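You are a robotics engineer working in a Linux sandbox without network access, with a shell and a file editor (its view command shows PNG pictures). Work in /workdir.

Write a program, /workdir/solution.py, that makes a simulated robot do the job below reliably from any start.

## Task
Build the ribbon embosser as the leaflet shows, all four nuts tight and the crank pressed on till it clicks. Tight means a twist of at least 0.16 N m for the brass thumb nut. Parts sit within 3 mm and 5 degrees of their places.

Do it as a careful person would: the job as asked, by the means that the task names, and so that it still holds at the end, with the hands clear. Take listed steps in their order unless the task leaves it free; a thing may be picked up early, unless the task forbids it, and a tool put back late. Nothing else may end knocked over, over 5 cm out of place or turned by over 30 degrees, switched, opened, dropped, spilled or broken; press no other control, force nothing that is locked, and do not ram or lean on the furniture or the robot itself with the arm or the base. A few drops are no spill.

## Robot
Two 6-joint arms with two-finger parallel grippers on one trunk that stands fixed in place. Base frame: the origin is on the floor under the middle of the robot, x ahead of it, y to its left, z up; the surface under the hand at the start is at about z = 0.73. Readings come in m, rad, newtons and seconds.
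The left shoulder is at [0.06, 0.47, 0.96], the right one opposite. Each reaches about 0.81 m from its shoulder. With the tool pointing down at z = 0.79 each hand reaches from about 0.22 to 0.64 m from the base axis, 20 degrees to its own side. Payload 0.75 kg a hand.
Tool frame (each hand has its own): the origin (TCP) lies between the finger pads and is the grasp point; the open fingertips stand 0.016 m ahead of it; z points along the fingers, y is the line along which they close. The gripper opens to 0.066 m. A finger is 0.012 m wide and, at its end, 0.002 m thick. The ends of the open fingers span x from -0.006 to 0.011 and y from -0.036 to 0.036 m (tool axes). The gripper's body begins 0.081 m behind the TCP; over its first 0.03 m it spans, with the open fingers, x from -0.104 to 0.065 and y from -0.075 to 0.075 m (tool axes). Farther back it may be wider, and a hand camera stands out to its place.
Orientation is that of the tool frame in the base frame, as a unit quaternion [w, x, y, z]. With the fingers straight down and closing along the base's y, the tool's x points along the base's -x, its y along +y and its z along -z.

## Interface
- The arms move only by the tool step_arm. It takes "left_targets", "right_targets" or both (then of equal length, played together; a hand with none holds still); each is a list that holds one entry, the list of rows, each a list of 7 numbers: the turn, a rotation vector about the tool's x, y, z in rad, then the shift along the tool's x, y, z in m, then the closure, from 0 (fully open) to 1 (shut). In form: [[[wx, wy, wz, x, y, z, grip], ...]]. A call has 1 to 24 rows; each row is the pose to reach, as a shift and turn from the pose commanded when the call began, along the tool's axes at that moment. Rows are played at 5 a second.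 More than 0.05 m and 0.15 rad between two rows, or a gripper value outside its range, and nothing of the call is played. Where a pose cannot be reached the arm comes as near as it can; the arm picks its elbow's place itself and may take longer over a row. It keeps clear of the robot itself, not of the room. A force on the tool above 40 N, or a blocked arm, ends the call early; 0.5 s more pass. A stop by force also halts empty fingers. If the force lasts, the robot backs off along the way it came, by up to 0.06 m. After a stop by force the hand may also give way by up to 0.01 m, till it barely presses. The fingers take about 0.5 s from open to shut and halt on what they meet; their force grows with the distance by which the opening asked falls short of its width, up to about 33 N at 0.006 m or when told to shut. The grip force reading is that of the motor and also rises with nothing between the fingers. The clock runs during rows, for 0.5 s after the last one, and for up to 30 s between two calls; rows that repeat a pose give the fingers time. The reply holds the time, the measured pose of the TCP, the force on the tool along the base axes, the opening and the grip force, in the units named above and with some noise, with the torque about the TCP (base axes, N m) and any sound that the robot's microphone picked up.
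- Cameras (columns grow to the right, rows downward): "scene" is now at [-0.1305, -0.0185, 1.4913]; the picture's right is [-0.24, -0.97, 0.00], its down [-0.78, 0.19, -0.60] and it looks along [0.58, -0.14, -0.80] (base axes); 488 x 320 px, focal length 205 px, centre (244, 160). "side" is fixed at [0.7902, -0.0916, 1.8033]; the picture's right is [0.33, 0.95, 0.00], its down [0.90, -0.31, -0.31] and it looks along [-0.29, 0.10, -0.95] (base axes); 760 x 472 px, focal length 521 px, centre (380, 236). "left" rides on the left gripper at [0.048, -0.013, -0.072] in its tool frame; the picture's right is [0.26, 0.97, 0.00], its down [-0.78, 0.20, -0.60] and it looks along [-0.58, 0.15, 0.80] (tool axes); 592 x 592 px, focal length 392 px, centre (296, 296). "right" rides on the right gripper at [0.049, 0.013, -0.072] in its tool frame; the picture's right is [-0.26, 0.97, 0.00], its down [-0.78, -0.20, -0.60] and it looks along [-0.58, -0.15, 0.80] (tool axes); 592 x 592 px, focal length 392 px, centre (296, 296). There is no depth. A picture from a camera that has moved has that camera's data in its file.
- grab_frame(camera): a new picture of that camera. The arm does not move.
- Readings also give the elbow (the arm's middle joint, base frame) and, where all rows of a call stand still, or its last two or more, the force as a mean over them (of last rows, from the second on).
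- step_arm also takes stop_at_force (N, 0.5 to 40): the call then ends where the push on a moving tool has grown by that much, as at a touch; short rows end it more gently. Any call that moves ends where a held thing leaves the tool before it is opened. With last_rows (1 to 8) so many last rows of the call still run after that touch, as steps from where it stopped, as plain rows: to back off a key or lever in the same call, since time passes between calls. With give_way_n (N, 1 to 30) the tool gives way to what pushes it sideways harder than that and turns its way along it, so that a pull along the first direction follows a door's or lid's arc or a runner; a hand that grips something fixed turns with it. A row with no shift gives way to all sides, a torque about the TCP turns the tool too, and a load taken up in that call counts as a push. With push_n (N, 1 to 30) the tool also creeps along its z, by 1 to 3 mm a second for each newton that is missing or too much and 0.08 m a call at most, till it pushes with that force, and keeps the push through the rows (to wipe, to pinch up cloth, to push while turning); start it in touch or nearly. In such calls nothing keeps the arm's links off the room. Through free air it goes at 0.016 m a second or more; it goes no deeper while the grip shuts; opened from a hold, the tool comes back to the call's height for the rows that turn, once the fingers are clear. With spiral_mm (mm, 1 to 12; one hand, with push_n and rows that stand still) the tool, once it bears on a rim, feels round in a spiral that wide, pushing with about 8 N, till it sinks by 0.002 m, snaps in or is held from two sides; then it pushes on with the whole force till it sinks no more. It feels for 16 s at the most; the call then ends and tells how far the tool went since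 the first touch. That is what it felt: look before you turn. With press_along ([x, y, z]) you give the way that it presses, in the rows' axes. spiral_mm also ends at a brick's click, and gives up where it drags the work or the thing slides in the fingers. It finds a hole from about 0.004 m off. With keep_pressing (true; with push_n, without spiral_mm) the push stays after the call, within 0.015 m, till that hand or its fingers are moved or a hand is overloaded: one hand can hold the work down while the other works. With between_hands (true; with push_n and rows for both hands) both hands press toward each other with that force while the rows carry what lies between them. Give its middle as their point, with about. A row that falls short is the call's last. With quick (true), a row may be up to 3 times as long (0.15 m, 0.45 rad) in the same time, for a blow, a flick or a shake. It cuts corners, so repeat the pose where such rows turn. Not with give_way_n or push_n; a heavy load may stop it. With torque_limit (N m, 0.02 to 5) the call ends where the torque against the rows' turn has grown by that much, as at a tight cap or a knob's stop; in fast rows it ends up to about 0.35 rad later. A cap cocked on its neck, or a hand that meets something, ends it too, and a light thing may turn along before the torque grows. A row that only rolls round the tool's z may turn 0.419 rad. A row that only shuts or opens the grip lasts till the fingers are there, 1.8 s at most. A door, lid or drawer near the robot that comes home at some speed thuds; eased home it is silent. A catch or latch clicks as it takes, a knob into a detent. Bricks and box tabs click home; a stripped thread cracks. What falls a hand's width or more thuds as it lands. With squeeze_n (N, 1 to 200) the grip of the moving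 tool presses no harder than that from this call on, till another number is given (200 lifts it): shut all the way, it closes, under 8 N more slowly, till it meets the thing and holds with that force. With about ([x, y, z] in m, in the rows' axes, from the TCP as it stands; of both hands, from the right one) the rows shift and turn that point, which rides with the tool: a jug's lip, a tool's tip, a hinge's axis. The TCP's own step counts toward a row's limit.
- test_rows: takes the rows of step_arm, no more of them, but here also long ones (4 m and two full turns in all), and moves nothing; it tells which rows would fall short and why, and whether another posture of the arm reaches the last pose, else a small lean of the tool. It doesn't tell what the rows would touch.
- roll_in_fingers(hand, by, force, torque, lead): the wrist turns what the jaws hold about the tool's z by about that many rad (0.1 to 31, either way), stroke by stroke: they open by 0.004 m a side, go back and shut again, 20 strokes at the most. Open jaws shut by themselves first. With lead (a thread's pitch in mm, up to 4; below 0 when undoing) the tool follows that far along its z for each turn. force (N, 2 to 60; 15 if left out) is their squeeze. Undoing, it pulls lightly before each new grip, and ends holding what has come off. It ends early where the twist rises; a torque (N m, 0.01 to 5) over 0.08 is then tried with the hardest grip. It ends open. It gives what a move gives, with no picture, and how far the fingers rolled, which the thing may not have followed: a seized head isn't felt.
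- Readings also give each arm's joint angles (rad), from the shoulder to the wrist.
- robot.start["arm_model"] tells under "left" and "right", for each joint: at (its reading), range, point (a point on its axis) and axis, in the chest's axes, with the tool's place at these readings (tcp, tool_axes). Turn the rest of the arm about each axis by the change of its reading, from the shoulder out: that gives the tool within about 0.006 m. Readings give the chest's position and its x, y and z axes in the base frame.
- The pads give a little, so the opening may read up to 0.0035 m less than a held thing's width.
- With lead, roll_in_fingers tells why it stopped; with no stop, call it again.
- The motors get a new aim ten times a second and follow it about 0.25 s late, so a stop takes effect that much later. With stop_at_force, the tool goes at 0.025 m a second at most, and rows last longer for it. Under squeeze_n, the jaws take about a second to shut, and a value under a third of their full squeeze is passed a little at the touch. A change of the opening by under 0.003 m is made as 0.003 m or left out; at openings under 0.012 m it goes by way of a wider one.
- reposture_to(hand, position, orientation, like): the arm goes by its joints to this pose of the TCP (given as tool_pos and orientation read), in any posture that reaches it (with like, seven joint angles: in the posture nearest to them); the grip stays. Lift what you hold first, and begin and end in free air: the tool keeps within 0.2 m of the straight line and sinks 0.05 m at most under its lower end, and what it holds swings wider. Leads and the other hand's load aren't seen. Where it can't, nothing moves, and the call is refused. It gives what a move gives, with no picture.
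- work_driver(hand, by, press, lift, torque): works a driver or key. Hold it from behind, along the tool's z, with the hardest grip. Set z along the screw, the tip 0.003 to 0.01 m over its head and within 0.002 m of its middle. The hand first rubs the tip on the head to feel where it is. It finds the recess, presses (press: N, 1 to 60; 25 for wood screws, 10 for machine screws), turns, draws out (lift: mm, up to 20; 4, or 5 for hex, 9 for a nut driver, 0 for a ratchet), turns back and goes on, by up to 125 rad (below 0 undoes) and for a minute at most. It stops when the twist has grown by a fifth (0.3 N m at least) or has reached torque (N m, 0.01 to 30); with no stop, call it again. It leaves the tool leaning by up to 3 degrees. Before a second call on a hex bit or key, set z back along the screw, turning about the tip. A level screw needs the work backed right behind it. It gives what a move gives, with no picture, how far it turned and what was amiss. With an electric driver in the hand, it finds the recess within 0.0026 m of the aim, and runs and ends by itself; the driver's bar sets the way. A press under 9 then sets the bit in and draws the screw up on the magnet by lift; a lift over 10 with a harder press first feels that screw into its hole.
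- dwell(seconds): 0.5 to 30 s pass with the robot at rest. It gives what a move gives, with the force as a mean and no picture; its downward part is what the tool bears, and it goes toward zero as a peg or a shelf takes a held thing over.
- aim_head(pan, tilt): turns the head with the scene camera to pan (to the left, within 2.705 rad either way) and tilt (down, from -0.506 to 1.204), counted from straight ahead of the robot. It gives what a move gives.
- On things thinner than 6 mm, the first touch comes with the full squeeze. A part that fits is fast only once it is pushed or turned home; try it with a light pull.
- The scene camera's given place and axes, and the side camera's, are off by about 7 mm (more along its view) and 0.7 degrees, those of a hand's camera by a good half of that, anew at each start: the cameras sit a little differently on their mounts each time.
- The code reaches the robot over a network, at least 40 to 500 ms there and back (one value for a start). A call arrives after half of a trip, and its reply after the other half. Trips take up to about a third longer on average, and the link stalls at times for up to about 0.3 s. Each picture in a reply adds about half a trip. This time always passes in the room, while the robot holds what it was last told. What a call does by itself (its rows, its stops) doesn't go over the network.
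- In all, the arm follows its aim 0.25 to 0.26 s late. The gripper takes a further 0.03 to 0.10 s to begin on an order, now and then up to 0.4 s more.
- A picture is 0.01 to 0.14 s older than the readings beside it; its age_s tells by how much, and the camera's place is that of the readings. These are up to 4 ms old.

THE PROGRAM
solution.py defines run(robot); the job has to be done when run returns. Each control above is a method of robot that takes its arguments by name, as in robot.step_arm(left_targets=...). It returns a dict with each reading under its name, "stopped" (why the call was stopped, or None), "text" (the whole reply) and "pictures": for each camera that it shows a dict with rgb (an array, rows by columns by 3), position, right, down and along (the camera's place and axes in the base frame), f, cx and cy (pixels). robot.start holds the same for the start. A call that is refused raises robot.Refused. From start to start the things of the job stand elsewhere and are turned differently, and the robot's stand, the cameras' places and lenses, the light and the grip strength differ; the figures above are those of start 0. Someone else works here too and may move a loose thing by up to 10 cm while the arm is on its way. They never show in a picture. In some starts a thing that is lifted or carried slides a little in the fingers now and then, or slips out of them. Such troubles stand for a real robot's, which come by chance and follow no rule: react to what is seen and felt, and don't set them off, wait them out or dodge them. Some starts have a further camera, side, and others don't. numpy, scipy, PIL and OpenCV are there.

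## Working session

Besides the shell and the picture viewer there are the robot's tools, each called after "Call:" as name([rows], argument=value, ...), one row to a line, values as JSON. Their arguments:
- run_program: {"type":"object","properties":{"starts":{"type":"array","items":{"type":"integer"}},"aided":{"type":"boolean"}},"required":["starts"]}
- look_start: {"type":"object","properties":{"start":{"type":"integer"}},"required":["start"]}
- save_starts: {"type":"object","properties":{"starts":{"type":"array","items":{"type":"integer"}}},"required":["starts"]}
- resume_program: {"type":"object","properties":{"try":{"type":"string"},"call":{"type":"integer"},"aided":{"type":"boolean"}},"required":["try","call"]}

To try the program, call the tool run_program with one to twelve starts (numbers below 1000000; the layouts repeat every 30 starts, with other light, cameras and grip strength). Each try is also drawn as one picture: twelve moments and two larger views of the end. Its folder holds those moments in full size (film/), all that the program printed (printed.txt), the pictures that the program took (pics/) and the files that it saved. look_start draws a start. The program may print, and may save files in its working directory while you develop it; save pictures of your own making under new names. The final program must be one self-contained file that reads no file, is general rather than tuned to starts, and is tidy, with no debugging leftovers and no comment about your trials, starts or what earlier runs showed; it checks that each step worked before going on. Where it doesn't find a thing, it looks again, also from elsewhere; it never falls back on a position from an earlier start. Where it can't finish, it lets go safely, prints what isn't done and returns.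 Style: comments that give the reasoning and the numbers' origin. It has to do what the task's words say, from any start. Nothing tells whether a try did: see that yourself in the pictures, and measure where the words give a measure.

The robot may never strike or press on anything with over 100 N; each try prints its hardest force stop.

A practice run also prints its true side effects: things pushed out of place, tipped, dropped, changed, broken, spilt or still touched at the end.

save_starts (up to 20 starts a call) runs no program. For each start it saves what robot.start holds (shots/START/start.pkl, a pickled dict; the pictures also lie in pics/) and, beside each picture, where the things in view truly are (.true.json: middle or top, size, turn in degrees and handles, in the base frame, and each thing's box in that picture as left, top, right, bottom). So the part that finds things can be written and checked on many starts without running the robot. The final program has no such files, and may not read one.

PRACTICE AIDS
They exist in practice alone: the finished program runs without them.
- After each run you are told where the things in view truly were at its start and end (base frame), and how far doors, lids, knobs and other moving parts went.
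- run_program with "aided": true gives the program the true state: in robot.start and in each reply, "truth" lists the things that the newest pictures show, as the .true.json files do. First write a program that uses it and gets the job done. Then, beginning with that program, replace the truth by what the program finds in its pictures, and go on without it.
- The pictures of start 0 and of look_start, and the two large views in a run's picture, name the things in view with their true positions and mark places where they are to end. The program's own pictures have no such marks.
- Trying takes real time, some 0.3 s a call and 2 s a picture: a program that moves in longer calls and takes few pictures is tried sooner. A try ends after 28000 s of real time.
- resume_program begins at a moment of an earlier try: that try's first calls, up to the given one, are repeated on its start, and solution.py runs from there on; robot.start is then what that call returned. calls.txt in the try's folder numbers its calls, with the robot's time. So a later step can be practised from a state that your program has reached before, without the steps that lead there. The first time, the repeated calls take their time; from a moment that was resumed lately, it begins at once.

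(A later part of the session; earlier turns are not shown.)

```bash
cd /workdir; cat src/g_room.py src/i_plan.py src/k_handling.py
```

```text
# ---------------------------------------------------------------- obstacles and routes

class Relief:
    """The height of everything, on a millimetre grid, grown by each of several margins."""

    MARGINS = (1, 5, 12, 20)
    CORNER, SHAPE = np.array([-0.1, -0.8]), (1600, 1100)
    DECK_FRONT, DECK_TOP = 0.2, 0.835       # the robot's own deck, as the scene and side cameras show it

    def __init__(self, floor, solids):
        height = np.full(self.SHAPE, floor / MM, np.float32)
        height[:, :int((self.DECK_FRONT - self.CORNER[0]) / MM)] = self.DECK_TOP / MM
        triangles = np.concatenate([np.zeros((0, 3, 3))] + [apply(T, s.triangles) for s, T in solids])
        triangles = triangles[np.cross(triangles[:, 1] - triangles[:, 0], triangles[:, 2] - triangles[:, 0])[:, 2] > 1e-9]
        tops = triangles[..., 2].max(1) / MM
        cells = ((triangles[..., :2] - self.CORNER) / MM * 8).round().astype(np.int32)
        for k in np.argsort(tops):
            cv2.fillConvexPoly(height, cells[k], float(tops[k]), shift=3)
        self.floor, self.height = floor, height
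        self.grown = [cv2.dilate(height, np.ones((2 * m + 1, 2 * m + 1))) + m for m in self.MARGINS]

    def at(self, points, heights=None):
        cells = np.clip((points[..., :2] - self.CORNER) / MM + 0.5, 0, np.array(self.SHAPE[::-1]) - 1).astype(np.int32)
        return (self.height if heights is None else heights).take(cells[..., 1] * self.SHAPE[1] + cells[..., 0]) * MM

    def room(self, tools, points, level):
        """For each tool pose, the least height of the points over the relief grown by that level's margin."""
        points = apply(tools, points)
        return (points[..., 2] - self.at(points, self.grown[level])).min(-1)

    def clear(self, tools, points, level):
        """Which poses keep these points clear by that level's margin, and the hand's body by the next."""
        return (self.room(tools, points, level) > 0) & (self.room(tools, BODY_POINTS, level + 1) > 0)


CRUISE = 40 * MM        # over the table: above the pegs of the mat's cradles, which the relief lacks


def route(arm, relief, goal, points):
    """Three legs that lead to the goal: out of the near things, across, and in again.

    The ways out draw back along the fingers or rise straight up, and then raise the whole arm at
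    the shoulder, which is never out of reach. points are the fingers and what they hold.
    """
    def clear(path, level):
        tools = arm.tool(arm.divided(path, (4 + 5 * level) * MM, 0.03 + 0.03 * level)[1:])
        return relief.clear(tools, points, level).all() and (level < 2 or apply(tools, points)[..., 2].min() > relief.floor + CRUISE)

    def ways_out(q, needs_must=False):
        ways = []
        for back, rise in ((0, 0), (0.03, 0), (0.07, 0), (0, 0.04), (0, 0.08), (0.02, 0.05)):
            drawn = arm.joints(pose(rise * Z) @ arm.tool(q) @ pose(-back * Z))
            if back + rise and (np.abs(drawn - q).max() > 1 or strain(drawn) == np.inf):
                continue
            for lift in (0, 0.06, 0.14, 0.25, 0.4, 0.6):
                path = [q, drawn, drawn - [0, lift, 0, 0, 0, 0]]
                if clear(path[-1:] * 2, 2):
                    if clear(path, 0):
                        ways.append((back + rise + 0.6 * lift + (0 if clear(path, 1) else 0.3), path))
                    elif needs_must:    # a hand that is already hard by something leaves the way it came
                        ways.append((10 - 10 * (rise if arm.held else back) + lift, path))
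        return ways

    for (_, out), (_, into) in sorted(itertools.product(ways_out(arm.q, True), ways_out(goal)), key=lambda w: w[0][0] + w[1][0]):
        if clear([out[-1], into[-1]], 2):
            return (out[1:], 2 * SLOW), (into[-1:], FAST), (into[-2::-1], 1.5 * SLOW)
    raise Trouble("no free way for the %s arm" % arm.side)


# ---------------------------------------------------------------- choosing arms and grips
# Most seats can only be reached with the hand leaning, and some parts lie on their sides or beyond
# the reach of the arm that has to fit them. So a part may be set down on the way and gripped anew.

APPROACH = 55 * MM          # the empty hand comes and goes along its fingers, from this far
GAPS = (20 * MM, 13 * MM, 7 * MM)   # how much wider than a part the fingers open, where there is room
STOPOVER_COST = 2.0


class Station:
    """A pose at which a part is taken or left; way leads from there into free air.

    The part may be turned from that pose by the slack, about each axis, if the hand needs it.
    """

    def __init__(self, T, way, cost=0.0, drop=0.0, slack=0.0):
        self.pose, self.way, self.cost, self.drop, self.slack = T, way, cost, drop, slack

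    def variants(self):
        turns = np.array(list(itertools.product((0, -1, 1), repeat=3)))[:27 if self.slack else 1]
        return [Station(self.pose @ turn(v * self.slack), self.way, self.cost + 0.2 * np.abs(v) @ [0.5, 1, 1]) for v in turns]


def reach_costs(arm, grips, station):
    """For each grip: how hard it is for the arm to work at a station; infinite if it can't."""
    tools = station.pose @ grips
    costs = np.full(tools.shape[:-2], np.inf)
    wrists = tools[..., :3, 3] - HAND * tools[..., :3, 2]
    hopeful = (tools[..., 2, 2] < -0.1) & (np.linalg.norm(wrists - arm.shoulder[:3, 3], axis=-1) < 0.61)
    tools = tools[hopeful]
    q = arm.joints(np.array([tools, tools @ pose(-APPROACH * Z), pose(station.way) @ tools]))
    smooth = np.abs(q - q[0]).max((0, 2)) < 0.9
    # An upright hand is the surest, and a leaning one sees more with its camera on top.
    costs[hopeful] = (np.where(smooth, 2.5 * strain(q).max(0), np.inf) + 0.8 * (1 + tools[:, 2, 2])
                      + 0.15 * np.maximum(-tools[:, 2, 0], 0))
    return costs


def approach(tools):
    return tools[..., None, :, :] @ np.array([pose(-back * Z) for back in APPROACH * np.linspace(0, 1, 7) ** 1.5])


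def squeeze_costs(relief, tools, width, station):
    """For each tool pose: a cost for little room round the hand at a station, infinite for none.

    The fingers' inner faces need no margin, for the part between them guides them.
    """
    loaded = np.array([pose(share * station.way) for share in np.linspace(0, 1, 8) ** 1.5]) @ tools[:, None]
    costs = 0.3 * (relief.room(approach(tools), finger_points(min(width + GAPS[1], FULL_OPENING)), 0).min(1) < 0)
    for path, opening in ((approach(tools), width + GAPS[2]), (loaded, width + 3 * MM)):
        points = finger_points(opening)
        room = relief.room(path, points, 0).min(1)
        costs += np.where((room > 0) & (relief.room(path, BODY_POINTS, 1).min(1) > 0), 0, np.inf)
        costs += 0.15 * np.clip(1 - room / (3 * MM), 0, 1) + 0.2 * (relief.room(path, BODY_POINTS, 2).min(1) < 0)
        costs += 0.25 * (relief.room(path, points[points[:, 2] < 5 * MM], 1).min(1) < 0)
    return costs


def lift_off(kind, T, cost=0.0, way=None):
    return Station(T, (10 * MM + 0.15 * kind.radius) * Z if way is None else way, cost)


def stopovers(frame, relief, thing, count=150):
    """Free places for a part to rest, upright or as it lies, chiefly between the two arms.

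    They are on the mat's near half, for the far one has the cradles of the rollers and tables.
    """
    kind = thing.kind
    x, y, yaw = np.array(list(itertools.product(range(MAT[0] + 25, -55, 15), range(MAT[2] + 25, MAT[3] - 20, 20),
                                                np.arange(0, 360, 15) * DEG))).T
    poses = spins(2, yaw)
    poses[:, :3, 3] = np.c_[x, y, np.full(len(x), MAT_TOP)] * MM
    poses = frame @ poses
    order = np.argsort(np.abs(poses[:, 1, 3]) + poses[:, 0, 3] / 2 + 0.2 * np.random.default_rng(0).random(len(x)))
    lying = np.argmax([(kind.symmetries[:, :3, :3] @ rest[2, :3] @ thing.pose[2, :3]).max() for rest in kind.rests])
    stops, level = [], apply(frame, MAT_TOP * MM * Z)[2]
    for rest in {0, lying}:
        places = poses[order[:4000]] @ kind.rests[rest]
        points = apply(places, kind.points)
        free = (np.abs(relief.at(points) - level) < 2 * MM) & (relief.at(points, relief.grown[2]) < level + 14 * MM)
        stops += [lift_off(kind, T, 1.0 * (rest > 0)) for T in places[free.all(1)][:count // (3 if rest else 1)]]
    return stops


def plan(arms, relief, thing, goals, stops=(), direct=True):
    """The cheapest chain of moves that takes a thing to one of the goals, by a stop unless it may go direct.

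    Returns its cost and its first move: (arm, grip's number, symmetry's number, where to). Room is
    costly to check, so it is only checked for chains that would otherwise be the best.
    """
    kind = thing.kind
    stations = [lift_off(kind, thing.pose, way=thing.way_out), *stops, *goals]
    first_goal = 1 + len(stops)
    first_reach = len(stations) if direct else first_goal
    variants = np.array([[reach_costs(arm, kind.grips, station) for arm in arms] for station in stations], np.float32)
    costs = variants.min(-1) + (kind.grip_costs + thing.setbacks) / 2        # by station, arm and grip
    costs[first_goal:, :, ~kind.firm] = np.inf
    fees, checked = np.array([station.cost for station in stations]), {}
    while True:
        to_go = np.array([np.inf] * first_goal + [0] * len(goals))
        for _ in range(3):
            arrive = costs + (to_go + fees)[:, None, None]
            arrive[0] = np.inf
            leave = (costs[:first_goal] + arrive.min(0)).reshape(first_goal, -1)
            leave[0] = (costs[0] + arrive[:first_reach].min(0)).ravel()
            to_go[:first_goal] = leave.min(1) + STOPOVER_COST
        if not np.isfinite(to_go[0]):
            return np.inf, None
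        chain, here = [], 0
        while here < first_goal:
            a, g = np.unravel_index(leave[here].argmin(), costs.shape[1:])
            chain += [(here, a, g), (int(arrive[:None if here else first_reach, a, g].argmin()), a, g)]
            here = chain[-1][0]
        unchecked = [key for key in chain if key not in checked]
        if not unchecked:
            _, a, g = chain[0]
            return to_go[0] - STOPOVER_COST, (arms[a], g, checked[chain[0]], stations[chain[1][0]])
        for key in unchecked:
            station, g, own = stations[key[0]], key[2], variants[key]
            possible = np.isfinite(own)
            before = own.min()
            own[possible] += squeeze_costs(relief, station.pose @ kind.grips[g, possible], kind.widths[g], station)
            checked[key] = own.argmin()
            costs[key] += own.min() - before


def destination(arm, relief, stations, width):
    """The best of the stations for what the arm holds, as it holds it: (station, the part's pose there)."""
    thing, in_hand = arm.held
    grips = thing.kind.symmetries @ inv(in_hand)
    places = [(station, variant) for station in stations for variant in station.variants()]
    costs = np.array([reach_costs(arm, grips, variant) + variant.cost for _, variant in places])
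    best = np.inf, None, None
    for k in np.argsort(costs, axis=None):
        (station, variant), symmetry = places[k // len(grips)], k % len(grips)
        if costs.flat[k] >= best[0]:
            break
        cost = costs.flat[k] + squeeze_costs(relief, variant.pose @ grips[[symmetry]], width, variant)[0]
        if cost < best[0]:
            best = cost, station, variant.pose @ thing.kind.symmetries[symmetry]
    return best[1:]


def widest_opening(relief, tool, width):
    """How far the fingers may open round a part of that width."""
    for gap in GAPS:
        opening = min(width + gap, FULL_OPENING)
        if relief.room(approach(tool), finger_points(opening), 0).min() > 1 * MM:
            break
    return opening


# ---------------------------------------------------------------- taking and leaving parts

class Handler(Surveyor):
    def refit(self, view, thing, shift, angle):
        """Corrects the pose of a lying thing from a close picture."""
        prior = lying_prior(self.frame, thing.kind, thing.pose, shift, angle)
        fit = find(view, thing.kind.solid, thing.pose, prior, self.neighbours(thing))
        if fit.score < 0.27:
            raise Trouble("the %s is no longer where it was" % thing.kind.name)
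        thing.pose = fit.pose

    def check_hold(self, arm, view, doubts=(((1.5, 0.4, 1.5), 0.4), ((3, 0.6, 3), (2, 8, 1.5))), others=()):
        """Corrects the held part's pose in the hand. False if too little of it is in sight for that.

        It may have slid, or swung round the closing line: doubts gives the mm and degrees to expect
        in each case. A swing is hard to see from some sides, so it is believed only if it fits clearly better.
        """
        thing, in_hand = arm.held
        solid, tips = Solid.joined([(thing.kind.solid, pose(-TIP) @ in_hand)]), arm.pose @ pose(TIP)
        thing.pose = arm.pose @ in_hand
        fits = [find(view, solid, tips, spread(np.eye(4), np.array(shift) * MM, np.array(angle) * DEG),
                     [*self.neighbours(thing), *others]) for shift, angle in doubts]
        fit = fits[1] if fits[1].score > 1.15 * fits[0].score else fits[0]
        in_sight = fit.count >= 40
        if (in_sight and fit.score < 0.27) or arm.width < EMPTY:
            raise Trouble("the %s isn't seen in the fingers" % thing.kind.name)
        if in_sight:
            thing.pose = fit.pose @ pose(-TIP) @ in_hand
            arm.held = thing, inv(arm.pose) @ thing.pose
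        return in_sight

    def take(self, arm, thing, number, symmetry):
        kind = thing.kind
        grip, width = kind.grips[number, symmetry], kind.widths[number]
        thing.setbacks[number] += 0.3
        self.park(self.other(arm))
        arm.opening = widest_opening(self.relief([thing]), thing.pose @ grip, width)
        self.travel(arm, arm.joints(thing.pose @ grip @ pose(-APPROACH * Z)))
        for back, shift, angle in ((25 * MM, 4 * MM, 6 * DEG), (10 * MM, 1.5 * MM, 2 * DEG)):
            self.refit(arm.look(), thing, shift, angle)
            arm.follow((arm.line(thing.pose @ grip @ pose(-back * Z)), SLOW))
        arm.reach(thing.pose @ grip)
        # Shutting centres the part between the fingers and turns it parallel to them.
        off = to_twist(inv(arm.pose) @ thing.pose @ grip) * [1, 1, 0, 1, 0, 1]
        arm.held, arm.taken_at = (thing, from_twist(off) @ inv(grip)), arm.pose
        arm.grip(0)
        if not max(width - 5 * MM, EMPTY) < arm.width < width + 2.5 * MM:
            raise Trouble("the fingers didn't shut on the %s as they should" % kind.name)
        arm.follow((arm.line(pose(lift_off(kind, thing.pose, way=thing.way_out).way) @ arm.pose), GENTLE * 1.5), free=False)
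        if thing.way_out is not None:
            arm.taken_at, thing.way_out = None, None
        self.check_hold(arm, arm.look())

    def bring(self, arm, T, step=GENTLE * 1.5, free=True):
        """Moves the held part straight to a pose. Returns what is still missing to there."""
        arm.follow((arm.line(T @ inv(arm.held[1])), step), free=free)
        return T[:3, 3] - (arm.pose @ arm.held[1])[:3, 3]

    def let_go(self, arm):
        thing, in_hand = arm.held
        thing.pose = arm.pose @ in_hand
        arm.grip(widest_opening(self.relief(), arm.pose, arm.width + 1 * MM))
        arm.held = None
        arm.draw_back()

    def set_down(self, arm, T):
        thing = arm.held[0]
        self.check_hold(arm, arm.look())
        self.bring(arm, pose(5 * MM * Z) @ T)
        self.bring(arm, pose(-2 * MM * Z) @ T, GENTLE, free=False)
        self.let_go(arm)
        thing.pose, thing.setbacks = T, 0 * thing.setbacks

    def put_back(self, arm):
        """Returns what the hand holds to where it was taken, a place that is sure to suit the grip."""
        thing = arm.held[0]
        if arm.taken_at is None:        # it came out of its seat
            relief = self.relief()
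            station, T = destination(arm, relief, stopovers(self.frame, relief, thing), arm.width)
            if station is None:
                raise Trouble("there is no place to put the %s down" % thing.kind.name)
            arm.taken_at = T @ inv(arm.held[1])
        if apart(arm.pose, arm.taken_at)[0] > 30 * MM:
            self.travel(arm, arm.joints(pose(lift_off(thing.kind, thing.pose).way) @ arm.taken_at))
        arm.follow((arm.line(arm.taken_at), GENTLE), free=False)
        self.let_go(arm)

    def choose(self, kind, goals):
        """The loose part of a kind that is easiest to bring to one of the goals, and the first move for it."""
        plans = []
        for detours in (False, True):
            for thing in [t for t in self.loose(kind) if t.way_out is not None] or self.loose(kind):
                # One that leans on the mat's edge sits askew in the fingers, so it is laid flat first.
                relief, direct = self.relief([thing]), not at_edge(self.frame, kind, thing.pose)
                stops = stopovers(self.frame, relief, thing) if detours else ()
                cost, move = plan(self.arms, relief, thing, goals, stops, direct)
                if move is not None:
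                    plans.append((cost, thing, *move))
            if plans and min(p[0] for p in plans) < STOPOVER_COST + 0.5:
                break
        if not plans:
            raise Trouble("no %s is to be had" % kind.name)
        return min(plans, key=lambda p: p[0])[1:]

    def fetch(self, kind, goals):
        """Brings a part before one of the goals: (the arm that holds it, that goal, its pose there)."""
        for _ in range(5):
            thing, arm, number, symmetry, station = self.choose(kind, goals)
            self.busy_with = thing
            self.take(arm, thing, number, symmetry)
            station, T = destination(arm, self.relief(), goals if station in goals else [station], kind.widths[number])
            if station is None:
                raise Trouble("the %s sits too far askew in the fingers" % kind.name)
            self.travel(arm, arm.joints(pose(station.way) @ T @ inv(arm.held[1])))
            if station in goals:
                return arm, station, T
            self.set_down(arm, T)
        raise Trouble("the %s gets no nearer to its seat" % kind.name)

    def empty_hands(self):
        """After a mishap: puts back what is held, and gets both hands out of the way."""
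        for arm in self.arms:
            if arm.held:
                arm.grip(0)
            if arm.held and arm.width < EMPTY:
                arm.held[0].pose, arm.held = arm.pose @ arm.held[1], None
            elif arm.held:
                self.put_back(arm)
            elif arm.opening == 0 and arm.width > EMPTY:        # shut on a part that is in the frame
                arm.grip(min(arm.width + GAPS[1], FULL_OPENING))
                arm.draw_back()
        for arm in self.arms:
            self.park(arm)
```

```bash
cd /workdir; cat src/l_seats.py src/m_nuts.py
```

```text
# ---------------------------------------------------------------- seating parts

HOVER = 14 * MM         # a part is lined up this far short of its seat's mouth
POKES = np.array([(0, 0), (0, 0), (0, 0), (1, 0), (-1, 0), (0, 1), (0, -1), (0, 0), (1, 1), (-1, -1), (1, -1), (-1, 1)]) * 1.1 * MM


class Seat:
    """Where a part belongs in the frame.

    It comes in along -axis and meets the mouth depth mm before it is home. Where the fingers can't
    follow it so far, it is let go one of the drops short of home, or turned: see releases, which
    are (drop in mm, turn, cost).
    """

    def __init__(self, kind, name, place, depth, drops=(0,), releases=(), axis=Z, axes=None, slack=0):
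        self.kind, self.name, self.pose = kind, name, pose(np.array(place) * MM, axes)
        self.depth, self.axis, self.slack = depth * MM, axis, slack * DEG
        self.releases = [*((drop, np.eye(4), drop / 25) for drop in drops), *releases]

    def takes(self, T):
        """Whether a part at that pose in the frame is home: the task's 3 mm and 5 degrees, and less along the way in."""
        own_axis = self.axis @ self.pose[:3, :3]
        centre = own_axis * (self.kind.middle @ own_axis)
        off, lean = apply(T, centre) - apply(self.pose, centre), np.linalg.norm(swing(T[:3, :3] @ own_axis, self.axis))
        return abs(off @ self.axis) < 2.2 * MM and np.linalg.norm(off) < 3 * MM and lean < 5 * DEG

    def stations(self, frame):
        axis = frame[:3, :3] @ self.axis
        return [Station(pose(drop * MM * axis) @ frame @ self.pose @ twist, (self.depth + HOVER - drop * MM) * axis,
                        cost, drop * MM, self.slack) for drop, twist, cost in self.releases]


def table_tilts(outward):
    """Leaning by these angles, a foot finds its socket corner first, and the fingers have room at the end of their reach."""
    return [(4.5, turn(x * DEG * X) @ turn(outward * 6 * DEG * Y), abs(x) / 25) for x in (-6, 6, -11, 11, -16, 16)]


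RAIL = np.array([0, -36, 43]) * MM          # on the outer face of a feed table's right rail
RAIL_TOUCHES = np.array([turn(-pitch * DEG * X, RAIL) @ tool         # shut fingertips against that face
                         for pitch, x, angle in itertools.product(range(16, 41, 6), (-22, -14, 0, 14, 22), range(-36, 37, 3))
                         for tool, *_ in pinches(RAIL / MM + x * X, Z, 0, Y, [angle], -4.9 * abs(np.sin(angle * DEG)))])
SIDES = (("left", POST_Y), ("right", -POST_Y))
SEATS = [*(Seat(WHITE, side + " white bearing", (0, y, SLOT_FLOOR), 83, (0, 10, 20)) for side, y in SIDES),
         Seat(PLAIN, "black roller", (0, 0, 38.5), 74, (0, 3)),
         *(Seat(BLACK, side + " black bearing", (0, y, 38.8), 69, (0, 8, 16)) for side, y in SIDES),
         Seat(BRASS, "brass roller", (0, 0, 72.4), 40, (0, 3)),
         *(Seat(BLUE, side + " blue bearing", (0, y, 72.8), 35, (0, 5, 10, 16)) for side, y in SIDES),
         *(Seat(SPRING, side + " spring", (0, y, 87), 21) for side, y in SIDES),
         *(Seat(BAR, side + " bridge bar", (0, y, POST_TOP), 23.3, (0, 6)) for side, y in SIDES),
         *(Seat(NUT, "%s %s nut" % (end, side), (x, y, 119), 12.1, (4.5,)) for side, y in SIDES
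           for end, x in (("far", STUD_X), ("near", -STUD_X))),
         *(Seat(TRAY, end + " feed table", (i * SOCKET_X, 0, SOCKET_FLOOR), 11.5, (), table_tilts(i), slack=2)
           for end, i in (("far", 1), ("near", -1))),
         Seat(CRANK, "crank", (0, -98.4, 72.4), 18.3, (), [(1, turn(-a * DEG * Y), a / 200) for a in range(50, 141, 10)],
              -Y, turn(90 * DEG * Y)[:3, :3])]


class Fitter(Handler):
    """In these methods home is the part's pose in the frame, and heights count from there along the seat's axis."""

    def line_up(self, arm, seat, home, height):
        """Brings the held part to that height, and returns the frame as seen from there."""
        view = arm.look()
        self.check_hold(arm, view)
        frame = self.frame_as_seen(arm, view, seat.pose[:3, 3] + seat.depth * seat.axis)
        self.bring(arm, frame @ pose(height * seat.axis) @ home)
        return frame

    def enter(self, arm, seat, home):
        """Gets the held part into the mouth of its seat. Returns the frame as seen from there.

        Each move ends up to a millimetre or so aside, which is about what the chamfers forgive. So
        the part is tried lightly, lest it turn in the fingers, and if it lands on the rim, anew.
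        """
        across = np.array([X, np.cross(seat.axis, X)])
        self.line_up(arm, seat, home, seat.depth + 9 * MM)
        for aside in POKES:
            frame = self.line_up(arm, seat, home, seat.depth + 5 * MM)
            axis, mouth = frame[:3, :3] @ seat.axis, frame @ pose(aside @ across + seat.depth * seat.axis) @ home
            for _ in range(3):
                if np.linalg.norm(np.cross(self.bring(arm, pose(3 * MM * axis) @ mouth, GENTLE), axis)) < 0.7 * MM:
                    break
            self.bring(arm, pose(-4.5 * MM * axis) @ mouth, GENTLE, free=False)
            for force in (2.5, 5, None):
                if (mouth - arm.pose @ arm.held[1])[:3, 3] @ axis > 3.3 * MM:
                    return frame
                if force:
                    arm.press(arm.pose, -force * axis)
            self.bring(arm, pose(11 * MM * axis) @ mouth, free=False)
        raise Trouble("the %s doesn't go in" % seat.name)

    def insert(self, arm, seat, home, drop):
        """Slides the held part into its seat, till it is drop short of home."""
        end = drop if drop else -2 * MM
        frame = self.enter(arm, seat, home)
        for height in [*np.arange(seat.depth - 28 * MM, end + 5 * MM, -20 * MM), end]:
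            self.bring(arm, frame @ pose(height * seat.axis) @ home, GENTLE, free=False)

    def watch(self, watcher, arm, seat):
        """Corrects the held part's pose by the other hand's picture. Returns its pose in the frame."""
        view = watcher.look()
        view.camera = self.frame @ inv(self.frame_as_seen(watcher, view, seat.pose[:3, 3])) @ view.camera
        if not self.check_hold(arm, view, ((1.2, 1.2), (2, (3, 7, 3))), arm.solids()[1:2]):
            raise Trouble("the %s isn't seen from the other side" % seat.kind.name)
        return inv(self.frame) @ arm.held[0].pose

    def plant(self, arm, seat, home, drop):
        """Sets a feed table's foot into its socket, watched by the other hand, for the plate hides the foot.

        The leaning foot comes down off centre, so that its lowest corner is sure to get in, and
        then slides into that corner of the socket.
        """
        watcher, thing = self.other(arm), arm.held[0]
        self.check_hold(arm, arm.look())
        self.look_at(watcher, apply(self.frame, seat.pose[:3, 3] + 30 * MM * Z), 0.16, 50 * DEG, 0, alone=False,
                     shown=apply(self.frame @ pose(seat.depth * Z) @ home, thing.kind.points[::3]))
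        lean = home[:3, 2] * [1, 1, 0]
        corner, touch = np.sign(lean), seat.depth + np.abs(lean) @ [10 * MM, 15 * MM, 0]
        goal = home

        def move(aside, height):
            self.bring(arm, self.frame @ pose(aside * MM * corner + height * Z) @ goal, GENTLE, free=height > touch)

        for away in (1.2, 2.0, 0.5, 2.8, 1.2):
            for height in (touch + 6 * MM, touch + 3 * MM):
                # Turning the hand costs reach, so the part keeps what it is turned amiss, up to the slack.
                amiss = to_twist(inv(home) @ self.watch(watcher, arm, seat))[:3]
                goal = home @ turn(np.clip(amiss, -seat.slack / 2, seat.slack / 2))
                move(-away, height)
            move(-away, touch - 3.5 * MM)
            move(0.3, seat.depth - 3 * MM)
            move(-0.5, drop - 0.5 * MM)
            off = self.watch(watcher, arm, seat)[:3, 3] - home[:3, 3]
            if off[2] < touch - 6.8 * MM and np.abs(off[:2]).max() < 3 * MM:        # no rim is under the foot
                break
            move(0, touch + 7 * MM)
        else:
            raise Trouble("the %s doesn't go in" % seat.name)
        # From 8 degrees on it may stay wedged, so the loosened lower finger tips it back, on a lever of 45 mm.
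        toward_hand = -home[1, 2] * np.sign(arm.pose[1, 2])
        if toward_hand > 8 * DEG:
            arm.grip(arm.width + 5 * MM)
            arm.follow((arm.line(pose((2 * MM + 45 * MM * (toward_hand - 6 * DEG)) * Z) @ arm.pose), GENTLE), free=False)

    def rock(self, thing, seat):
        """Frees a feed table that has wedged leaning in its socket. Returns the arm that did so.

        Shut fingers push the lower rail from the side, or the higher from above; part of the way will do.
        """
        relief, options = self.relief([thing]), []
        for arm, symmetry in itertools.product(self.arms, TRAY.symmetries):
            now, freed = thing.pose @ symmetry, between(thing.pose, self.frame @ seat.pose, 0.6) @ symmetry
            end, start = np.array([(0, 2, 0), (0, -6, 0)] if now[2, 1] > 0 else [(0, 12, 5), (0, 12, 15)]) * MM
            station = Station(freed @ pose(end), apply(now, RAIL + start) - apply(freed, RAIL + end))
            costs = reach_costs(arm, RAIL_TOUCHES, station)
            for tool, cost in zip(station.pose @ RAIL_TOUCHES[costs < np.inf], costs[costs < np.inf]):
                options.append((cost + squeeze_costs(relief, tool[None], 0, station)[0], arm, tool, pose(station.way) @ tool))
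        cost, arm, tool, before = min(options, key=lambda option: option[0], default=(np.inf, None, None, None))
        if not np.isfinite(cost):
            raise Trouble("the %s leans out of reach" % seat.name)
        arm.opening = 0
        self.travel(arm, arm.joints(before))
        arm.reach(before)
        arm.follow((arm.line(tool), GENTLE), free=False)
        arm.follow((arm.line(before, tool), SLOW))
        return arm

    def push_home(self, arm, seat, home):
        """Pushes the held part onto a tight peg, harder step by step, till it is home."""
        self.line_up(arm, seat, home, seat.depth + 6 * MM)
        frame = self.line_up(arm, seat, home, seat.depth)
        axis, goal = frame[:3, :3] @ seat.axis, frame @ home @ inv(arm.held[1])
        self.bring(arm, frame @ pose(9 * MM * seat.axis) @ home, GENTLE, free=False)
        for force in (4, 8, 11, 14, 17, 20, 23, 26):
            height = (arm.pose[:3, 3] - goal[:3, 3]) @ axis
            if height < -0.7 * MM:
                break
            arm.press(pose(height * axis) @ goal, -force * axis)
        arm.press(arm.pose, 0 * axis)

    def sight_in_seat(self, arm, view, thing, seat, highest):
        """The fit of a part somewhere on its way into a seat; its pose is given in the frame."""
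        frame = self.frame_as_seen(arm, view, seat.pose[:3, 3])
        others, angles = self.neighbours(thing, frame), np.array([2, 8 if seat.kind is CRANK else 2, 2]) * DEG
        guesses = [frame @ pose(height * seat.axis) @ seat.pose for height in np.arange(0, highest + 1 * MM, 4 * MM)]
        if seat.kind is TRAY:       # or leaning as far as the socket lets it
            guesses += [frame @ seat.pose @ from_twist(np.array([x * DEG, y * DEG, 0, 0, 0, 3 * MM]))
                        for x, y in itertools.product((-15, -8, 0, 8, 15), (-6, 0, 6))]
        fit = max((find(view, thing.kind.solid, T, spread(T, 1.5 * MM, angles, frame[:3, :3]), others) for T in guesses),
                  key=lambda fit: (fit.score - 0.2) * np.sqrt(fit.count))
        fit.pose = inv(frame) @ fit.pose
        return fit

    def inspect(self, arm, thing, seat, highest):
        """Looks for a part in its seat, up to some height, from several sides if need be.

        Returns its pose in the frame, or None. The frame's own edges make an empty seat score up to 0.44.
        """
        best = None
        for heading in (None, 0, 0.7, -0.7):
            thing.pose = self.frame @ seat.pose
            view = arm.look() if heading is None else self.look_at(arm, thing.middle, 0.15, 45 * DEG, heading)
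            fit = self.sight_in_seat(arm, view, thing, seat, highest)
            if fit.score > 0.47 and fit.count > 60:
                if seat.takes(fit.pose):
                    return fit.pose
                best = fit if best is None or fit.score > best.score else best
        return best and best.pose


# ---------------------------------------------------------------- the nuts
# Few studs can be reached with the hand upright, so the whole hand swings round the stud, stroke
# by stroke, leaning as much as it must.

PITCH, THREAD = 1 * MM, 6.3 * MM        # a nut slides down its stud till it is this far over the bar
# N m. The task asks for 0.16 and the mean of two readings is good to 0.02; the fingers slip at about 0.3.
TIGHT, TIGHT_ENOUGH = 0.24, 0.19
STROKE_STEP, STROKE_OPENING = 7.5 * DEG, 36 * MM        # a step is just short of the largest turn of a row
STROKE_GRIPS = [grip for grip, *_ in pinches((0, 0, 8.5), Y, 25, -Z, range(0, 61, 10), 2.5)]


def best_stroke(arms, relief, place):
    """The arm, and its tool poses step by step, for the best clockwise stroke round a nut at that place."""
    options, points = [], finger_points(STROKE_OPENING)
    for arm, grip in itertools.product(arms, STROKE_GRIPS):
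        tools = place @ spins(2, -np.arange(70) * STROKE_STEP) @ grip
        q = arm.joints(tools)
        pace = np.abs(np.diff(q, axis=0, prepend=q[:1])).max(1) / STROKE_STEP        # of the fastest joint
        costs = np.maximum(strain(q), strain(arm.joints(pose(THREAD * Z) @ tools))) + 0.1 * pace
        costs[(pace > 3) | ~relief.clear(tools, points, 0)] = np.inf
        ends = np.where(strain(arm.joints(tools @ pose(-APPROACH * Z))) < np.inf, 0, np.inf)
        for steps in range(6, 23, 2):                   # as many as one call has rows for
            total = np.lib.stride_tricks.sliding_window_view(costs, steps + 1).mean(1) + ends[:-steps] + ends[steps:]
            k = total.argmin()
            options.append((total[k] + 14 / steps + 0.8 * (1 + grip[2, 2]), arm, tools[k:k + steps + 1]))
    cost, arm, tools = min(options, key=lambda option: option[0])
    if not np.isfinite(cost):
        raise Trouble("neither hand can turn that nut")
    return arm, tools


def twist(arm):
    """The torque on a nut between the fingers, as the wrist's roll feels it: that joint has hardly any friction."""
    along = arm.pose[:3, 2]
    return arm.reply[arm.side + "_wrist_torque"] @ along / along[2]


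class NutRunner(Fitter):
    def gauge(self, arm, thing, seat, height):
        """Sees how high a nut that is on its stud, at about that height, stands over the bar, and its shift from home."""
        view = arm.look()
        frame = self.frame_as_seen(arm, view, seat.pose[:3, 3])
        guess = frame @ pose(height * Z) @ seat.pose
        fit = find(view, NUT.solid, guess, spread(guess, np.array([0.5, 0.5, 2]) * MM, 0.5 * DEG), self.neighbours(thing, frame))
        if fit.score < 0.25:
            raise Trouble("the %s isn't seen on its stud" % seat.name)
        return (inv(frame @ seat.pose) @ fit.pose)[2, 3], fit.pose[:3, 3] - (self.frame @ seat.pose)[:3, 3]

    @staticmethod
    def tighten(arm, path):
        """Makes a stroke bit by bit, and ends it once the nut is tight. Returns the highest twist felt."""
        arm.grip(0)
        highest = 0.0
        for bit in path.reshape(-1, 2, 6):
            arm.follow((bit, FAST), free=False)
            felt = twist(arm)
            if felt > max(highest, TIGHT_ENOUGH):
                arm.grip(0)
                felt = (felt + twist(arm)) / 2
            highest = max(highest, felt)
            if highest > TIGHT:
                break
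        return highest

    def screw_down(self, thing, seat):
        """Turns a nut down its thread, with a look after every few strokes, till it is tight on the bar."""
        height = (apply(inv(self.frame), thing.middle) - apply(seat.pose, NUT.middle))[2]
        thing.seat, reached, hard_strokes = seat.pose, 0.0, 0
        arm, tools = best_stroke(self.arms, self.relief([thing]), self.frame @ seat.pose)
        descent = PITCH * (len(tools) - 1) * STROKE_STEP / (2 * np.pi)

        def done():
            return reached > (TIGHT if hard_strokes < 3 else TIGHT_ENOUGH)

        for _ in range(9):
            if apart(arm.pose, tools[0])[0] > 20 * MM or arm.adrift:
                self.park(self.other(arm))
                arm.opening = STROKE_OPENING
                self.travel(arm, arm.joints(pose(height * Z) @ tools[0] @ pose(-APPROACH * Z)))
                arm.follow((arm.line(pose(height * Z) @ tools[0] @ pose(-15 * MM * Z)), SLOW))
            height, shift = self.gauge(arm, thing, seat, height)
            if height > 1.2 * MM:
                reached, hard_strokes = 0.0, 0
            if done():
                arm.draw_back()
                return
            arm.reach(pose(shift) @ tools[0])
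            try:
                for _ in range(int(np.ceil(2.4 * MM / descent))):
                    # The hand bears down a little, and more on a nut that has yet to reach the thread.
                    path = arm.joints(pose(shift - (1.5 * MM + max(height - THREAD, 0)) * Z) @ tools[1:])
                    if height > 0.3 * MM:
                        arm.opening = 0
                        arm.follow((path, FAST), free=False, wait=1)
                    else:
                        felt = self.tighten(arm, path)
                        reached, hard_strokes = max(reached, felt), hard_strokes + (felt > 0.1)
                        arm.grip(STROKE_OPENING)
                    sunk = np.clip(height + 0.3 * MM, 0, descent)
                    height, shift, arm.opening = height - sunk, shift - sunk * Z, STROKE_OPENING
                    back = arm.joints(pose(shift) @ tools)
                    arm.follow((back[max(np.abs(back - arm.q).sum(1).argmin() - 1, 0)::-1], FAST), wait=1)
                    if done():
                        break
            except Stopped:             # the fingers have slipped off
                arm.grip(STROKE_OPENING)
                arm.draw_back()
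        raise Trouble("the %s doesn't get tight" % seat.name)
```

```bash
cd /workdir; cat src/n_crank.py src/z_run.py; cat dev/hooks.py dev/tail_b.py dev/tail_f.py dev/build.sh
```

```text
# ---------------------------------------------------------------- the crank
# As it lies it can only go on with its arm about level. Its bore is loose until the click, so if it
# were let go like that it would swing and work its way off. The click takes up to 25 N, more than a grip
# holds or the soft waist joint gives, so the gripper is used as a clamp.

HANDLE, BOSS = np.array([42, -22, 0]) * MM, np.array([0, -5.4, 0]) * MM     # on the crank; the boss is behind the hub
POST_EDGE = np.array([-31, -56, 0]) * MM        # where the inner finger's face, less its taper, meets the near right post


class Cranker(NutRunner):
    def wind_down(self, arm):
        """Takes the handle round to the bottom, letting it turn in a light grip."""
        tool, crank = arm.pose, arm.pose @ arm.held[1]
        axis, handle = self.frame[:3, 1], apply(crank, HANDLE)
        angle = np.arctan2(crank[:3, 0] @ self.frame[:3, 0], -crank[:3, 0] @ self.frame[:3, 2])
        relief, options = self.relief(), []
        for along in np.arange(-20 * DEG, angle, 10 * DEG):         # how far the hand turns with it
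            tools = np.array([turn(share * angle * axis, crank[:3, 3]) @ turn(share * (along - angle) * axis, handle) @ tool
                              for share in np.linspace(0, 1, 16)[1:]])
            whole = np.r_[tools, approach(tools[-1])]
            if relief.clear(whole, finger_points(arm.width + GAPS[1]), 0).all():
                options.append((strain(arm.joints(whole)).max() + 0.8 * (1 + tools[-1, 2, 2]) - 0.2 * along, tools))
        cost, tools = min(options, key=lambda option: option[0], default=(np.inf, None))
        if not np.isfinite(cost):
            raise Trouble("the hand has no room to turn the crank down")
        arm.grip(0, squeeze=4)
        arm.follow((arm.joints(tools), SLOW), free=False)
        arm.reach(pose(1.5 * MM * axis) @ tools[-1])
        arm.held = arm.held[0], inv(arm.pose) @ turn(angle * axis, crank[:3, 3]) @ crank

    def clamping_pose(self, arm, frame, boss):
        """The hand's pose for pinching the crank's boss and the near post together, and the width of that pinch.

        The closing line is slewed by 15 degrees, so that the outer finger reaches the hub's axis while
        the inner one stays short of the bearing. The fingers pass under the bar and over the feed table.
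        """
        slew, corner, options = turn(15 * DEG * Z), boss + [-2 * MM, 0, 1 * MM], []        # the fingertip's upper corner leads
        width = (POST_EDGE - corner) @ slew[:3, 1]
        for lean in np.arange(45, 66, 5) * DEG:
            tool = (frame @ pose(corner) @ slew @ turn(-lean * Y) @ DOWN @ turn(np.pi * Z)
                    @ pose(-TIP - [4.9 * MM, width / 2, 0]))
            options.append((strain(arm.joints(approach(tool))).max() + abs(lean - 55 * DEG), tool))
        cost, tool = min(options, key=lambda option: option[0])
        if not np.isfinite(cost):
            raise Trouble("the %s hand can't reach round the crank" % arm.side)
        return tool, width

    def press_on(self, arm, thing, seat):
        """Squeezes the hanging crank onto its shaft till it clicks, the arm helping if need be."""
        inward = self.frame[:3, 1]
        for _ in range(3):
            if arm.clicked:
                break
            view = self.look_at(arm, thing.middle, 0.14, 45 * DEG, 20 * DEG)
            fit = self.sight_in_seat(arm, view, thing, seat, 12 * MM)
            if fit.score < 0.3:
                raise Trouble("the crank isn't seen on its shaft")
            thing.pose = self.frame @ fit.pose
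            tool, width = self.clamping_pose(arm, self.frame_as_seen(arm, view, seat.pose[:3, 3]), apply(fit.pose, BOSS))
            too_wide = width > FULL_OPENING - 4 * MM
            if too_wide:                # it is first nudged along with the back of the inner finger
                tool = tool @ pose((FULL_OPENING + 12 * MM) * Y)
            self.travel(arm, arm.joints(tool @ pose(-APPROACH * Z)))
            arm.follow((arm.line(tool @ pose(-30 * MM * Z)), SLOW))
            arm.reach(tool)
            if too_wide:
                arm.follow((arm.line(pose((width - 48 * MM) * inward) @ tool), GENTLE), free=False)
            else:
                arm.grip(0)
                for force in (0, 5, 10):        # more, and the robot takes its arm for blocked
                    if not arm.clicked:
                        arm.press(arm.pose, force * inward)
                arm.press(arm.pose, 0 * inward)
                arm.grip(FULL_OPENING)
            arm.reach(tool)
            arm.draw_back()
        if not arm.clicked:
            raise Trouble("the crank doesn't click")


# ---------------------------------------------------------------- the job

ATTEMPTS = 7


class Builder(Cranker):
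    def put_in(self, seat):
        """Fetches a part and lets go of it in its seat. Returns the arm that sees it best, and how high it may have stuck."""
        arm, station, T = self.fetch(seat.kind, seat.stations(self.frame))
        home = pose(-station.drop * seat.axis) @ inv(self.frame) @ T
        self.arms[1].clicked = False
        try:
            if seat.kind is SPRING:
                self.push_home(arm, seat, home)
            elif seat.kind is TRAY:
                self.plant(arm, seat, home, station.drop)
            else:
                self.insert(arm, seat, home, station.drop)
            if seat.kind is CRANK:
                self.wind_down(arm)
        except Trouble:
            if arm.width > EMPTY:       # back out, the way it came
                now, axis = arm.pose @ arm.held[1], unit(station.way)
                self.bring(arm, pose(station.way - (now - T)[:3, 3] @ axis * axis) @ now, free=False)
            raise
        self.let_go(arm)
        return self.other(arm) if seat.kind is TRAY else arm, station.drop + 8 * MM

    def finish(self, seat, arm, highest):
        """Does what is left to do for a part that is in its seat, and makes sure that it is home."""
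        thing = self.busy_with
        if seat.kind is NUT:
            self.screw_down(thing, seat)
            return
        if seat.kind is CRANK:
            arm = self.arms[1]
            self.press_on(arm, thing, seat)
        T = self.inspect(arm, thing, seat, highest)
        for _ in range(3):
            if seat.kind is TRAY and T is not None and not seat.takes(T):
                thing.pose = self.frame @ T
                T = self.inspect(self.rock(thing, seat), thing, seat, highest)
        if T is None or not seat.takes(T):
            raise Trouble("the %s isn't seen home" % seat.name)
        thing.seat = seat.pose

    def recover(self, seat):
        """After a mishap: empties the hands and finds the part again. True if it can be finished where it is."""
        self.empty_hands()
        thing, near = self.busy_with, None
        if thing is not None:
            thing.seat, thing.way_out, thing.votes, near = None, None, 0, thing.middle
            if np.linalg.norm((near - apply(self.frame, seat.pose[:3, 3]))[:2]) < 40 * MM:
                T = self.inspect(self.arms[int(seat.pose[1, 3] <= 0)], thing, seat, seat.depth)
                if T is not None:
                    thing.pose = self.frame @ T
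                    if seat.takes(T) or seat.kind in (NUT, TRAY, CRANK):
                        return True
                    thing.way_out = (seat.depth + HOVER - (T - seat.pose)[:3, 3] @ seat.axis) * seat.axis
                    return False
            if thing.middle[2] > self.frame[2, 3] + thing.kind.radius:
                self.things.remove(thing)       # it has fallen
        self.busy_with = None
        self.survey(near)
        return False

    def fill(self, seat):
        """Fits one part, and starts over from what it then sees whenever something goes wrong."""
        for attempt in range(ATTEMPTS):
            try:
                if attempt and self.recover(seat):
                    self.finish(seat, self.arms[int(seat.pose[1, 3] <= 0)], 0)
                else:
                    self.finish(seat, *self.put_in(seat))
                self.busy_with = None
                return
            except (Trouble, self.robot.Refused) as trouble:
                print("%s: %s" % (seat.name, trouble))
        raise Trouble("the %s can't be fitted" % seat.name)


def run(robot):
    builder, left = Builder(robot), list(SEATS)
    try:
        builder.get_ready()
        builder.survey()
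        while left:
            builder.fill(left[0])
            del left[0]
    except (Trouble, robot.Refused) as trouble:
        print("Stopped, for %s. Not done: %s." % (trouble, ", ".join(seat.name for seat in left)))
    for _ in range(3):
        with contextlib.suppress(Trouble, robot.Refused):
            builder.empty_hands()
            break
    if not left:
        print("The embosser is built.")

# ---- development hooks
import pickle,time,sys
np.set_printoptions(precision=2,suppress=True,linewidth=200)
_LOG=open('log.txt','w');_B=[None]
def log(*a): print('%d'%CALLS[0],*a,file=_LOG,flush=True)
CALLS=[0]
class Counting:
    def __init__(s,r): s.r=r;s.start=r.start;s.Refused=r.Refused;s.last=r.start;s.truth=r.start.get('truth')
    def __getattr__(s,n):
        f=getattr(s.r,n)
        def g(**k):
            r=f(**k);CALLS[0]+=1
            if 'clock' in r and 'left_tool_pos' in r: s.last=r
            if r.get('truth'): s.truth=r['truth']
            t=r.get('text','')
            extra=[l for l in t.split('\n') if l and "joints allow a turn" not in l and "stops so far" not in l and not l.startswith(('clock','left_','right_','chest','head','picture'))]
            if (extra or r.get('stopped')) and n!='grab_frame': log('  TEXT',n,r.get('stopped'),extra)
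            return r
        return g
def snapshot(b):
    K={id(v):k for k,v in globals().items() if isinstance(v,Kind)}
    return dict(frame=b.frame,things=[dict(t.__dict__,kind=K[id(t.kind)],views=[],guesses=[]) for t in b.things],
        arms=[{k:(v if k!='held' or v is None else (b.things.index(v[0]),v[1])) for k,v in a.__dict__.items() if k not in('robot','reply','last_view')} for a in b.arms],
        sightings=[(b.arms.index(s[0]),)+s[1:] for s in b.sightings],extra={k:v for k,v in b.__dict__.items() if k not in('frame','things','arms','sightings','robot','busy_with')})
def restore(b,d):
    b.frame=d['frame'];b.things=[];b.__dict__.update(d['extra'])
    for t in d['things']:
        k=globals()[t['kind']];n=Thing(k,None);n.__dict__.update(t,kind=k,setbacks=n.setbacks);b.things.append(n)
    for a,s in zip(b.arms,d['arms']):
        a.__dict__.update(s);a.origin=s.get('origin',a.command)
        if a.held: a.held=(b.things[a.held[0]],a.held[1])
    b.sightings=[(b.arms[s[0]],)+s[1:] for s in d['sightings']]
_look=Arm.look
def look(s):
    v=_look(s);b=_B[0]
    pickle.dump(dict(pic=dict(rgb=cv2.imencode('.png',v.rgb.astype(np.uint8))[1],f=v.f,cx=v.centre[0]+.5,cy=v.centre[1]+.5,position=v.given[:3,3],right=v.given[:3,0],down=v.given[:3,1],along=v.given[:3,2]),call=CALLS[0],side=s.side,camera=v.camera,given=v.given,q=v.q,width=s.width,tool=s.pose,truth=s.robot.truth,state=snapshot(b)),open('view%04d.pkl'%CALLS[0],'wb'))
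    return v
Arm.look=look
_find=find
def find(view,solid,guess,prior,*a,**k):
    f=_find(view,solid,guess,prior,*a,**k);e=f.pose@inv(guess)
    if sys._getframe(2).f_code.co_name!='sight_in_seat' or sys._getframe(1).f_code.co_name=='frame_as_seen': log('  find %s score %.2f n %d shift %s turn %s'%(sys._getframe(1).f_code.co_name,f.score,f.count,(f.pose[:3,3]-guess[:3,3])*1e3,to_twist(e)[:3]/DEG))
    return f
_grip=Arm.grip
def grip(s,o,**k):
    _grip(s,o,**k)
    if o==0 and sys._getframe(1).f_code.co_name!='tighten': log('  grip width %.1f force %.1f'%(s.width*1e3,s.reply[s.side+'_finger_force']),'miss',s.pose[:3,:3].T@(s.tool(s.aim)[:3,3]-s.pose[:3,3])*1e3,'lean %.0f'%(np.arccos(-s.pose[2,2])/DEG))
Arm.grip=grip
def tr(b,name):
    return [(t['centre'],t['yaw'],t['tilt']) for t in b.robot.truth if name in t['name']]
def wrench(a): return np.r_[a.reply[a.side+'_contact_force']],np.r_[a.reply[a.side+'_wrist_torque']]
_play=Arm.play;_DUMP=open('plays.pkl','wb')
def play(s,c,**k):
    r=False
    try: _play(s,c,**k);r=True
    finally: pickle.dump(dict(call=CALLS[0],side=s.side,command=s.command,aim=s.aim,q=s.q,push=s.push,wrench=np.r_[wrench(s)],width=s.width,held=s.held is not None,ok=r),_DUMP);_DUMP.flush()
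    if sys._getframe(2).f_code.co_name in('screw_down','tighten','wind_down') and s.opening==0: log('   st',apply(inv(_B[0].frame)@s.pose,TIP)*1e3,'w %.1f tw %.2f d %.0f'%(s.width*1e3,twist(s),(s.command-s.q)[5]*1e3))
Arm.play=play

def wrap(cls,name,fn):
    old=getattr(cls,name)
    def new(*a,**k):
        r=old(*a,**k);fn(r,*a,**k);return r
    setattr(cls,name,new)
def held_at(b,a):
    P=inv(b.frame)@a.pose@a.held[1];return P[:3,3]*1e3
wrap(Handler,'bring',lambda r,b,a,T,step=0,free=True: free or log('   bring',held_at(b,a),'miss',r*1e3,wrench(a)[0]))
wrap(Arm,'press',lambda r,a,T,f,*t: log('   press',np.round(f,1),'tip',apply(inv(_B[0].frame)@a.pose,TIP)*1e3,'w %.1f'%(a.width*1e3),*wrench(a)))
def _chosen(r,b,kind,goals):
    t,a,n,sy,st=r;log('PLAN',kind.name,apply(inv(b.frame),t.middle)*1e3,a.side,'grip',n,'goal %d'%goals.index(st) if st in goals else apply(inv(b.frame),st.pose[:3,3])*1e3)
wrap(Handler,'choose',_chosen)
wrap(Handler,'fetch',lambda r,b,k,g: log('FETCHED goal',g.index(r[1]),'drop',r[1].drop*1e3,'q',r[0].joints(r[2]@inv(r[0].held[1]))))
def _sis(f,b,a,v,t,seat,hi):
    home=seat.pose
    e=f.pose@inv(home);log(' HOME? %.2f n %d'%(f.score,f.count),(apply(f.pose,t.kind.middle)-apply(home,t.kind.middle))*1e3,to_twist(e)[:3]/DEG)
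wrap(Fitter,"sight_in_seat",_sis)
wrap(NutRunner,'gauge',lambda r,b,*a: log(' GAUGE %.1f'%(r[0]*1e3),r[1]*1e3,[(t['centre'],t['yaw']) for t in (b.robot.truth or []) if 'nut' in t['name'] and np.linalg.norm(t['centre']-apply(b.frame,a[2].pose[:3,3]))<0.025]))
_bs=best_stroke
def best_stroke(*a):
    r=_bs(*a);log('STROKE',r[0].side,'lean %.0f arc %d'%(np.arccos(-r[1][0][2,2])/DEG,7.5*len(r[1])-7.5),r[0].joints(r[1][[0,-1]]).ravel());return r
def _surv(r,b,near=None): log('SURVEY',len(b.things),[(t.kind.name[:7],*(apply(inv(b.frame),t.middle)*1e3).round().astype(int).tolist(),round(float(t.votes))) for t in b.loose() if near is None or np.linalg.norm((t.middle-near)[:2])<0.13])
wrap(Surveyor,'survey',_surv)
_T=Trouble.__init__
def _ti(s,m): Exception.__init__(s,m);log('TROUBLE',m)
Trouble.__init__=_ti
wrap(Fitter,'watch',lambda T,b,w,a,seat: log(' WATCH',(T[:3,3]-seat.pose[:3,3])*1e3,'lean',np.arcsin(T[:2,2])/DEG,'yaw %.1f'%(np.arcsin(T[0,1])/DEG)))

KT={'white lower bearing':WHITE,'black middle bearing':BLACK,'blue upper bearing':BLUE,'red buffer spring':SPRING,'bridge bar':BAR,'feed table':TRAY,'black plain roller':PLAIN,'brass pattern roller':BRASS,'brass thumb nut':NUT}
def from_truth(b,tr):
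    c=[t for t in tr if t['name']=='black plain roller']
    for t in tr:
        k=KT.get(t['name'])
        if k is None: continue
        c=np.array(t['centre']);yaw=t['yaw']*DEG+(np.pi/2 if k in(WHITE,BLACK,BLUE,TRAY,BAR) else 0)
        T=pose(c) if k is PLAIN else pose(c+[0,.011,0]) if k is BRASS else pose([c[0],c[1],t['foot_top_z'][0]])@turn(yaw*Z)
        n=Thing(k,T)
        if all(np.linalg.norm(o.middle-n.middle)>0.012 for o in b.things): b.things.append(n)
def save(b,name): pickle.dump(snapshot(b),open('state_%s_%d.pkl'%(name,CALLS[0]),'wb'));log('SAVED',name,CALLS[0])
def begin(robot,cls):
    c=Counting(robot)
    if 'left' in robot.start.get('pictures',{}) and 'right' in robot.start['pictures'] and robot.start.get('clock',9)<1:
        b=_B[0]=cls(c);return b,False
    c.start=pickle.load(open('/workdir/shots/24/start.pkl','rb'));b=_B[0]=cls(c)
    f=open('/workdir/dev/resume.txt').read().strip()
    restore(b,pickle.load(open(f,'rb')));CALLS[0]=int(f.split('_')[-1][:-4]);return b,True
def attempt(b,seat):
    try: b.fill(seat);log('DONE',seat.name,'t %.0f'%b.robot.last['clock']);return True
    except Trouble as e:
        print('FAILED',e);log('FAILED',seat.name)
        with contextlib.suppress(Trouble,b.robot.Refused): b.empty_hands()
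        b.busy_with=None
    finally: save(b,'job')
def run(robot):
    global ATTEMPTS
    ATTEMPTS=4
    b,resumed=begin(robot,Builder)
    b.get_ready();log('READY',b.frame[:3,3]*1e3,*(a.errors[:6]/DEG for a in b.arms));b.survey();save(b,'surveyed')
    fails=0
    for seat in SEATS:
        if not attempt(b,seat):
            fails+=1
            if fails>1: break
    b.empty_hands()
#!/bin/sh
# dev/build.sh [tail] -> solution.py
cd /workdir; cat src/*.py "$@" > solution.py; python3 -m py_compile solution.py && echo built $(wc -l < solution.py) lines
```

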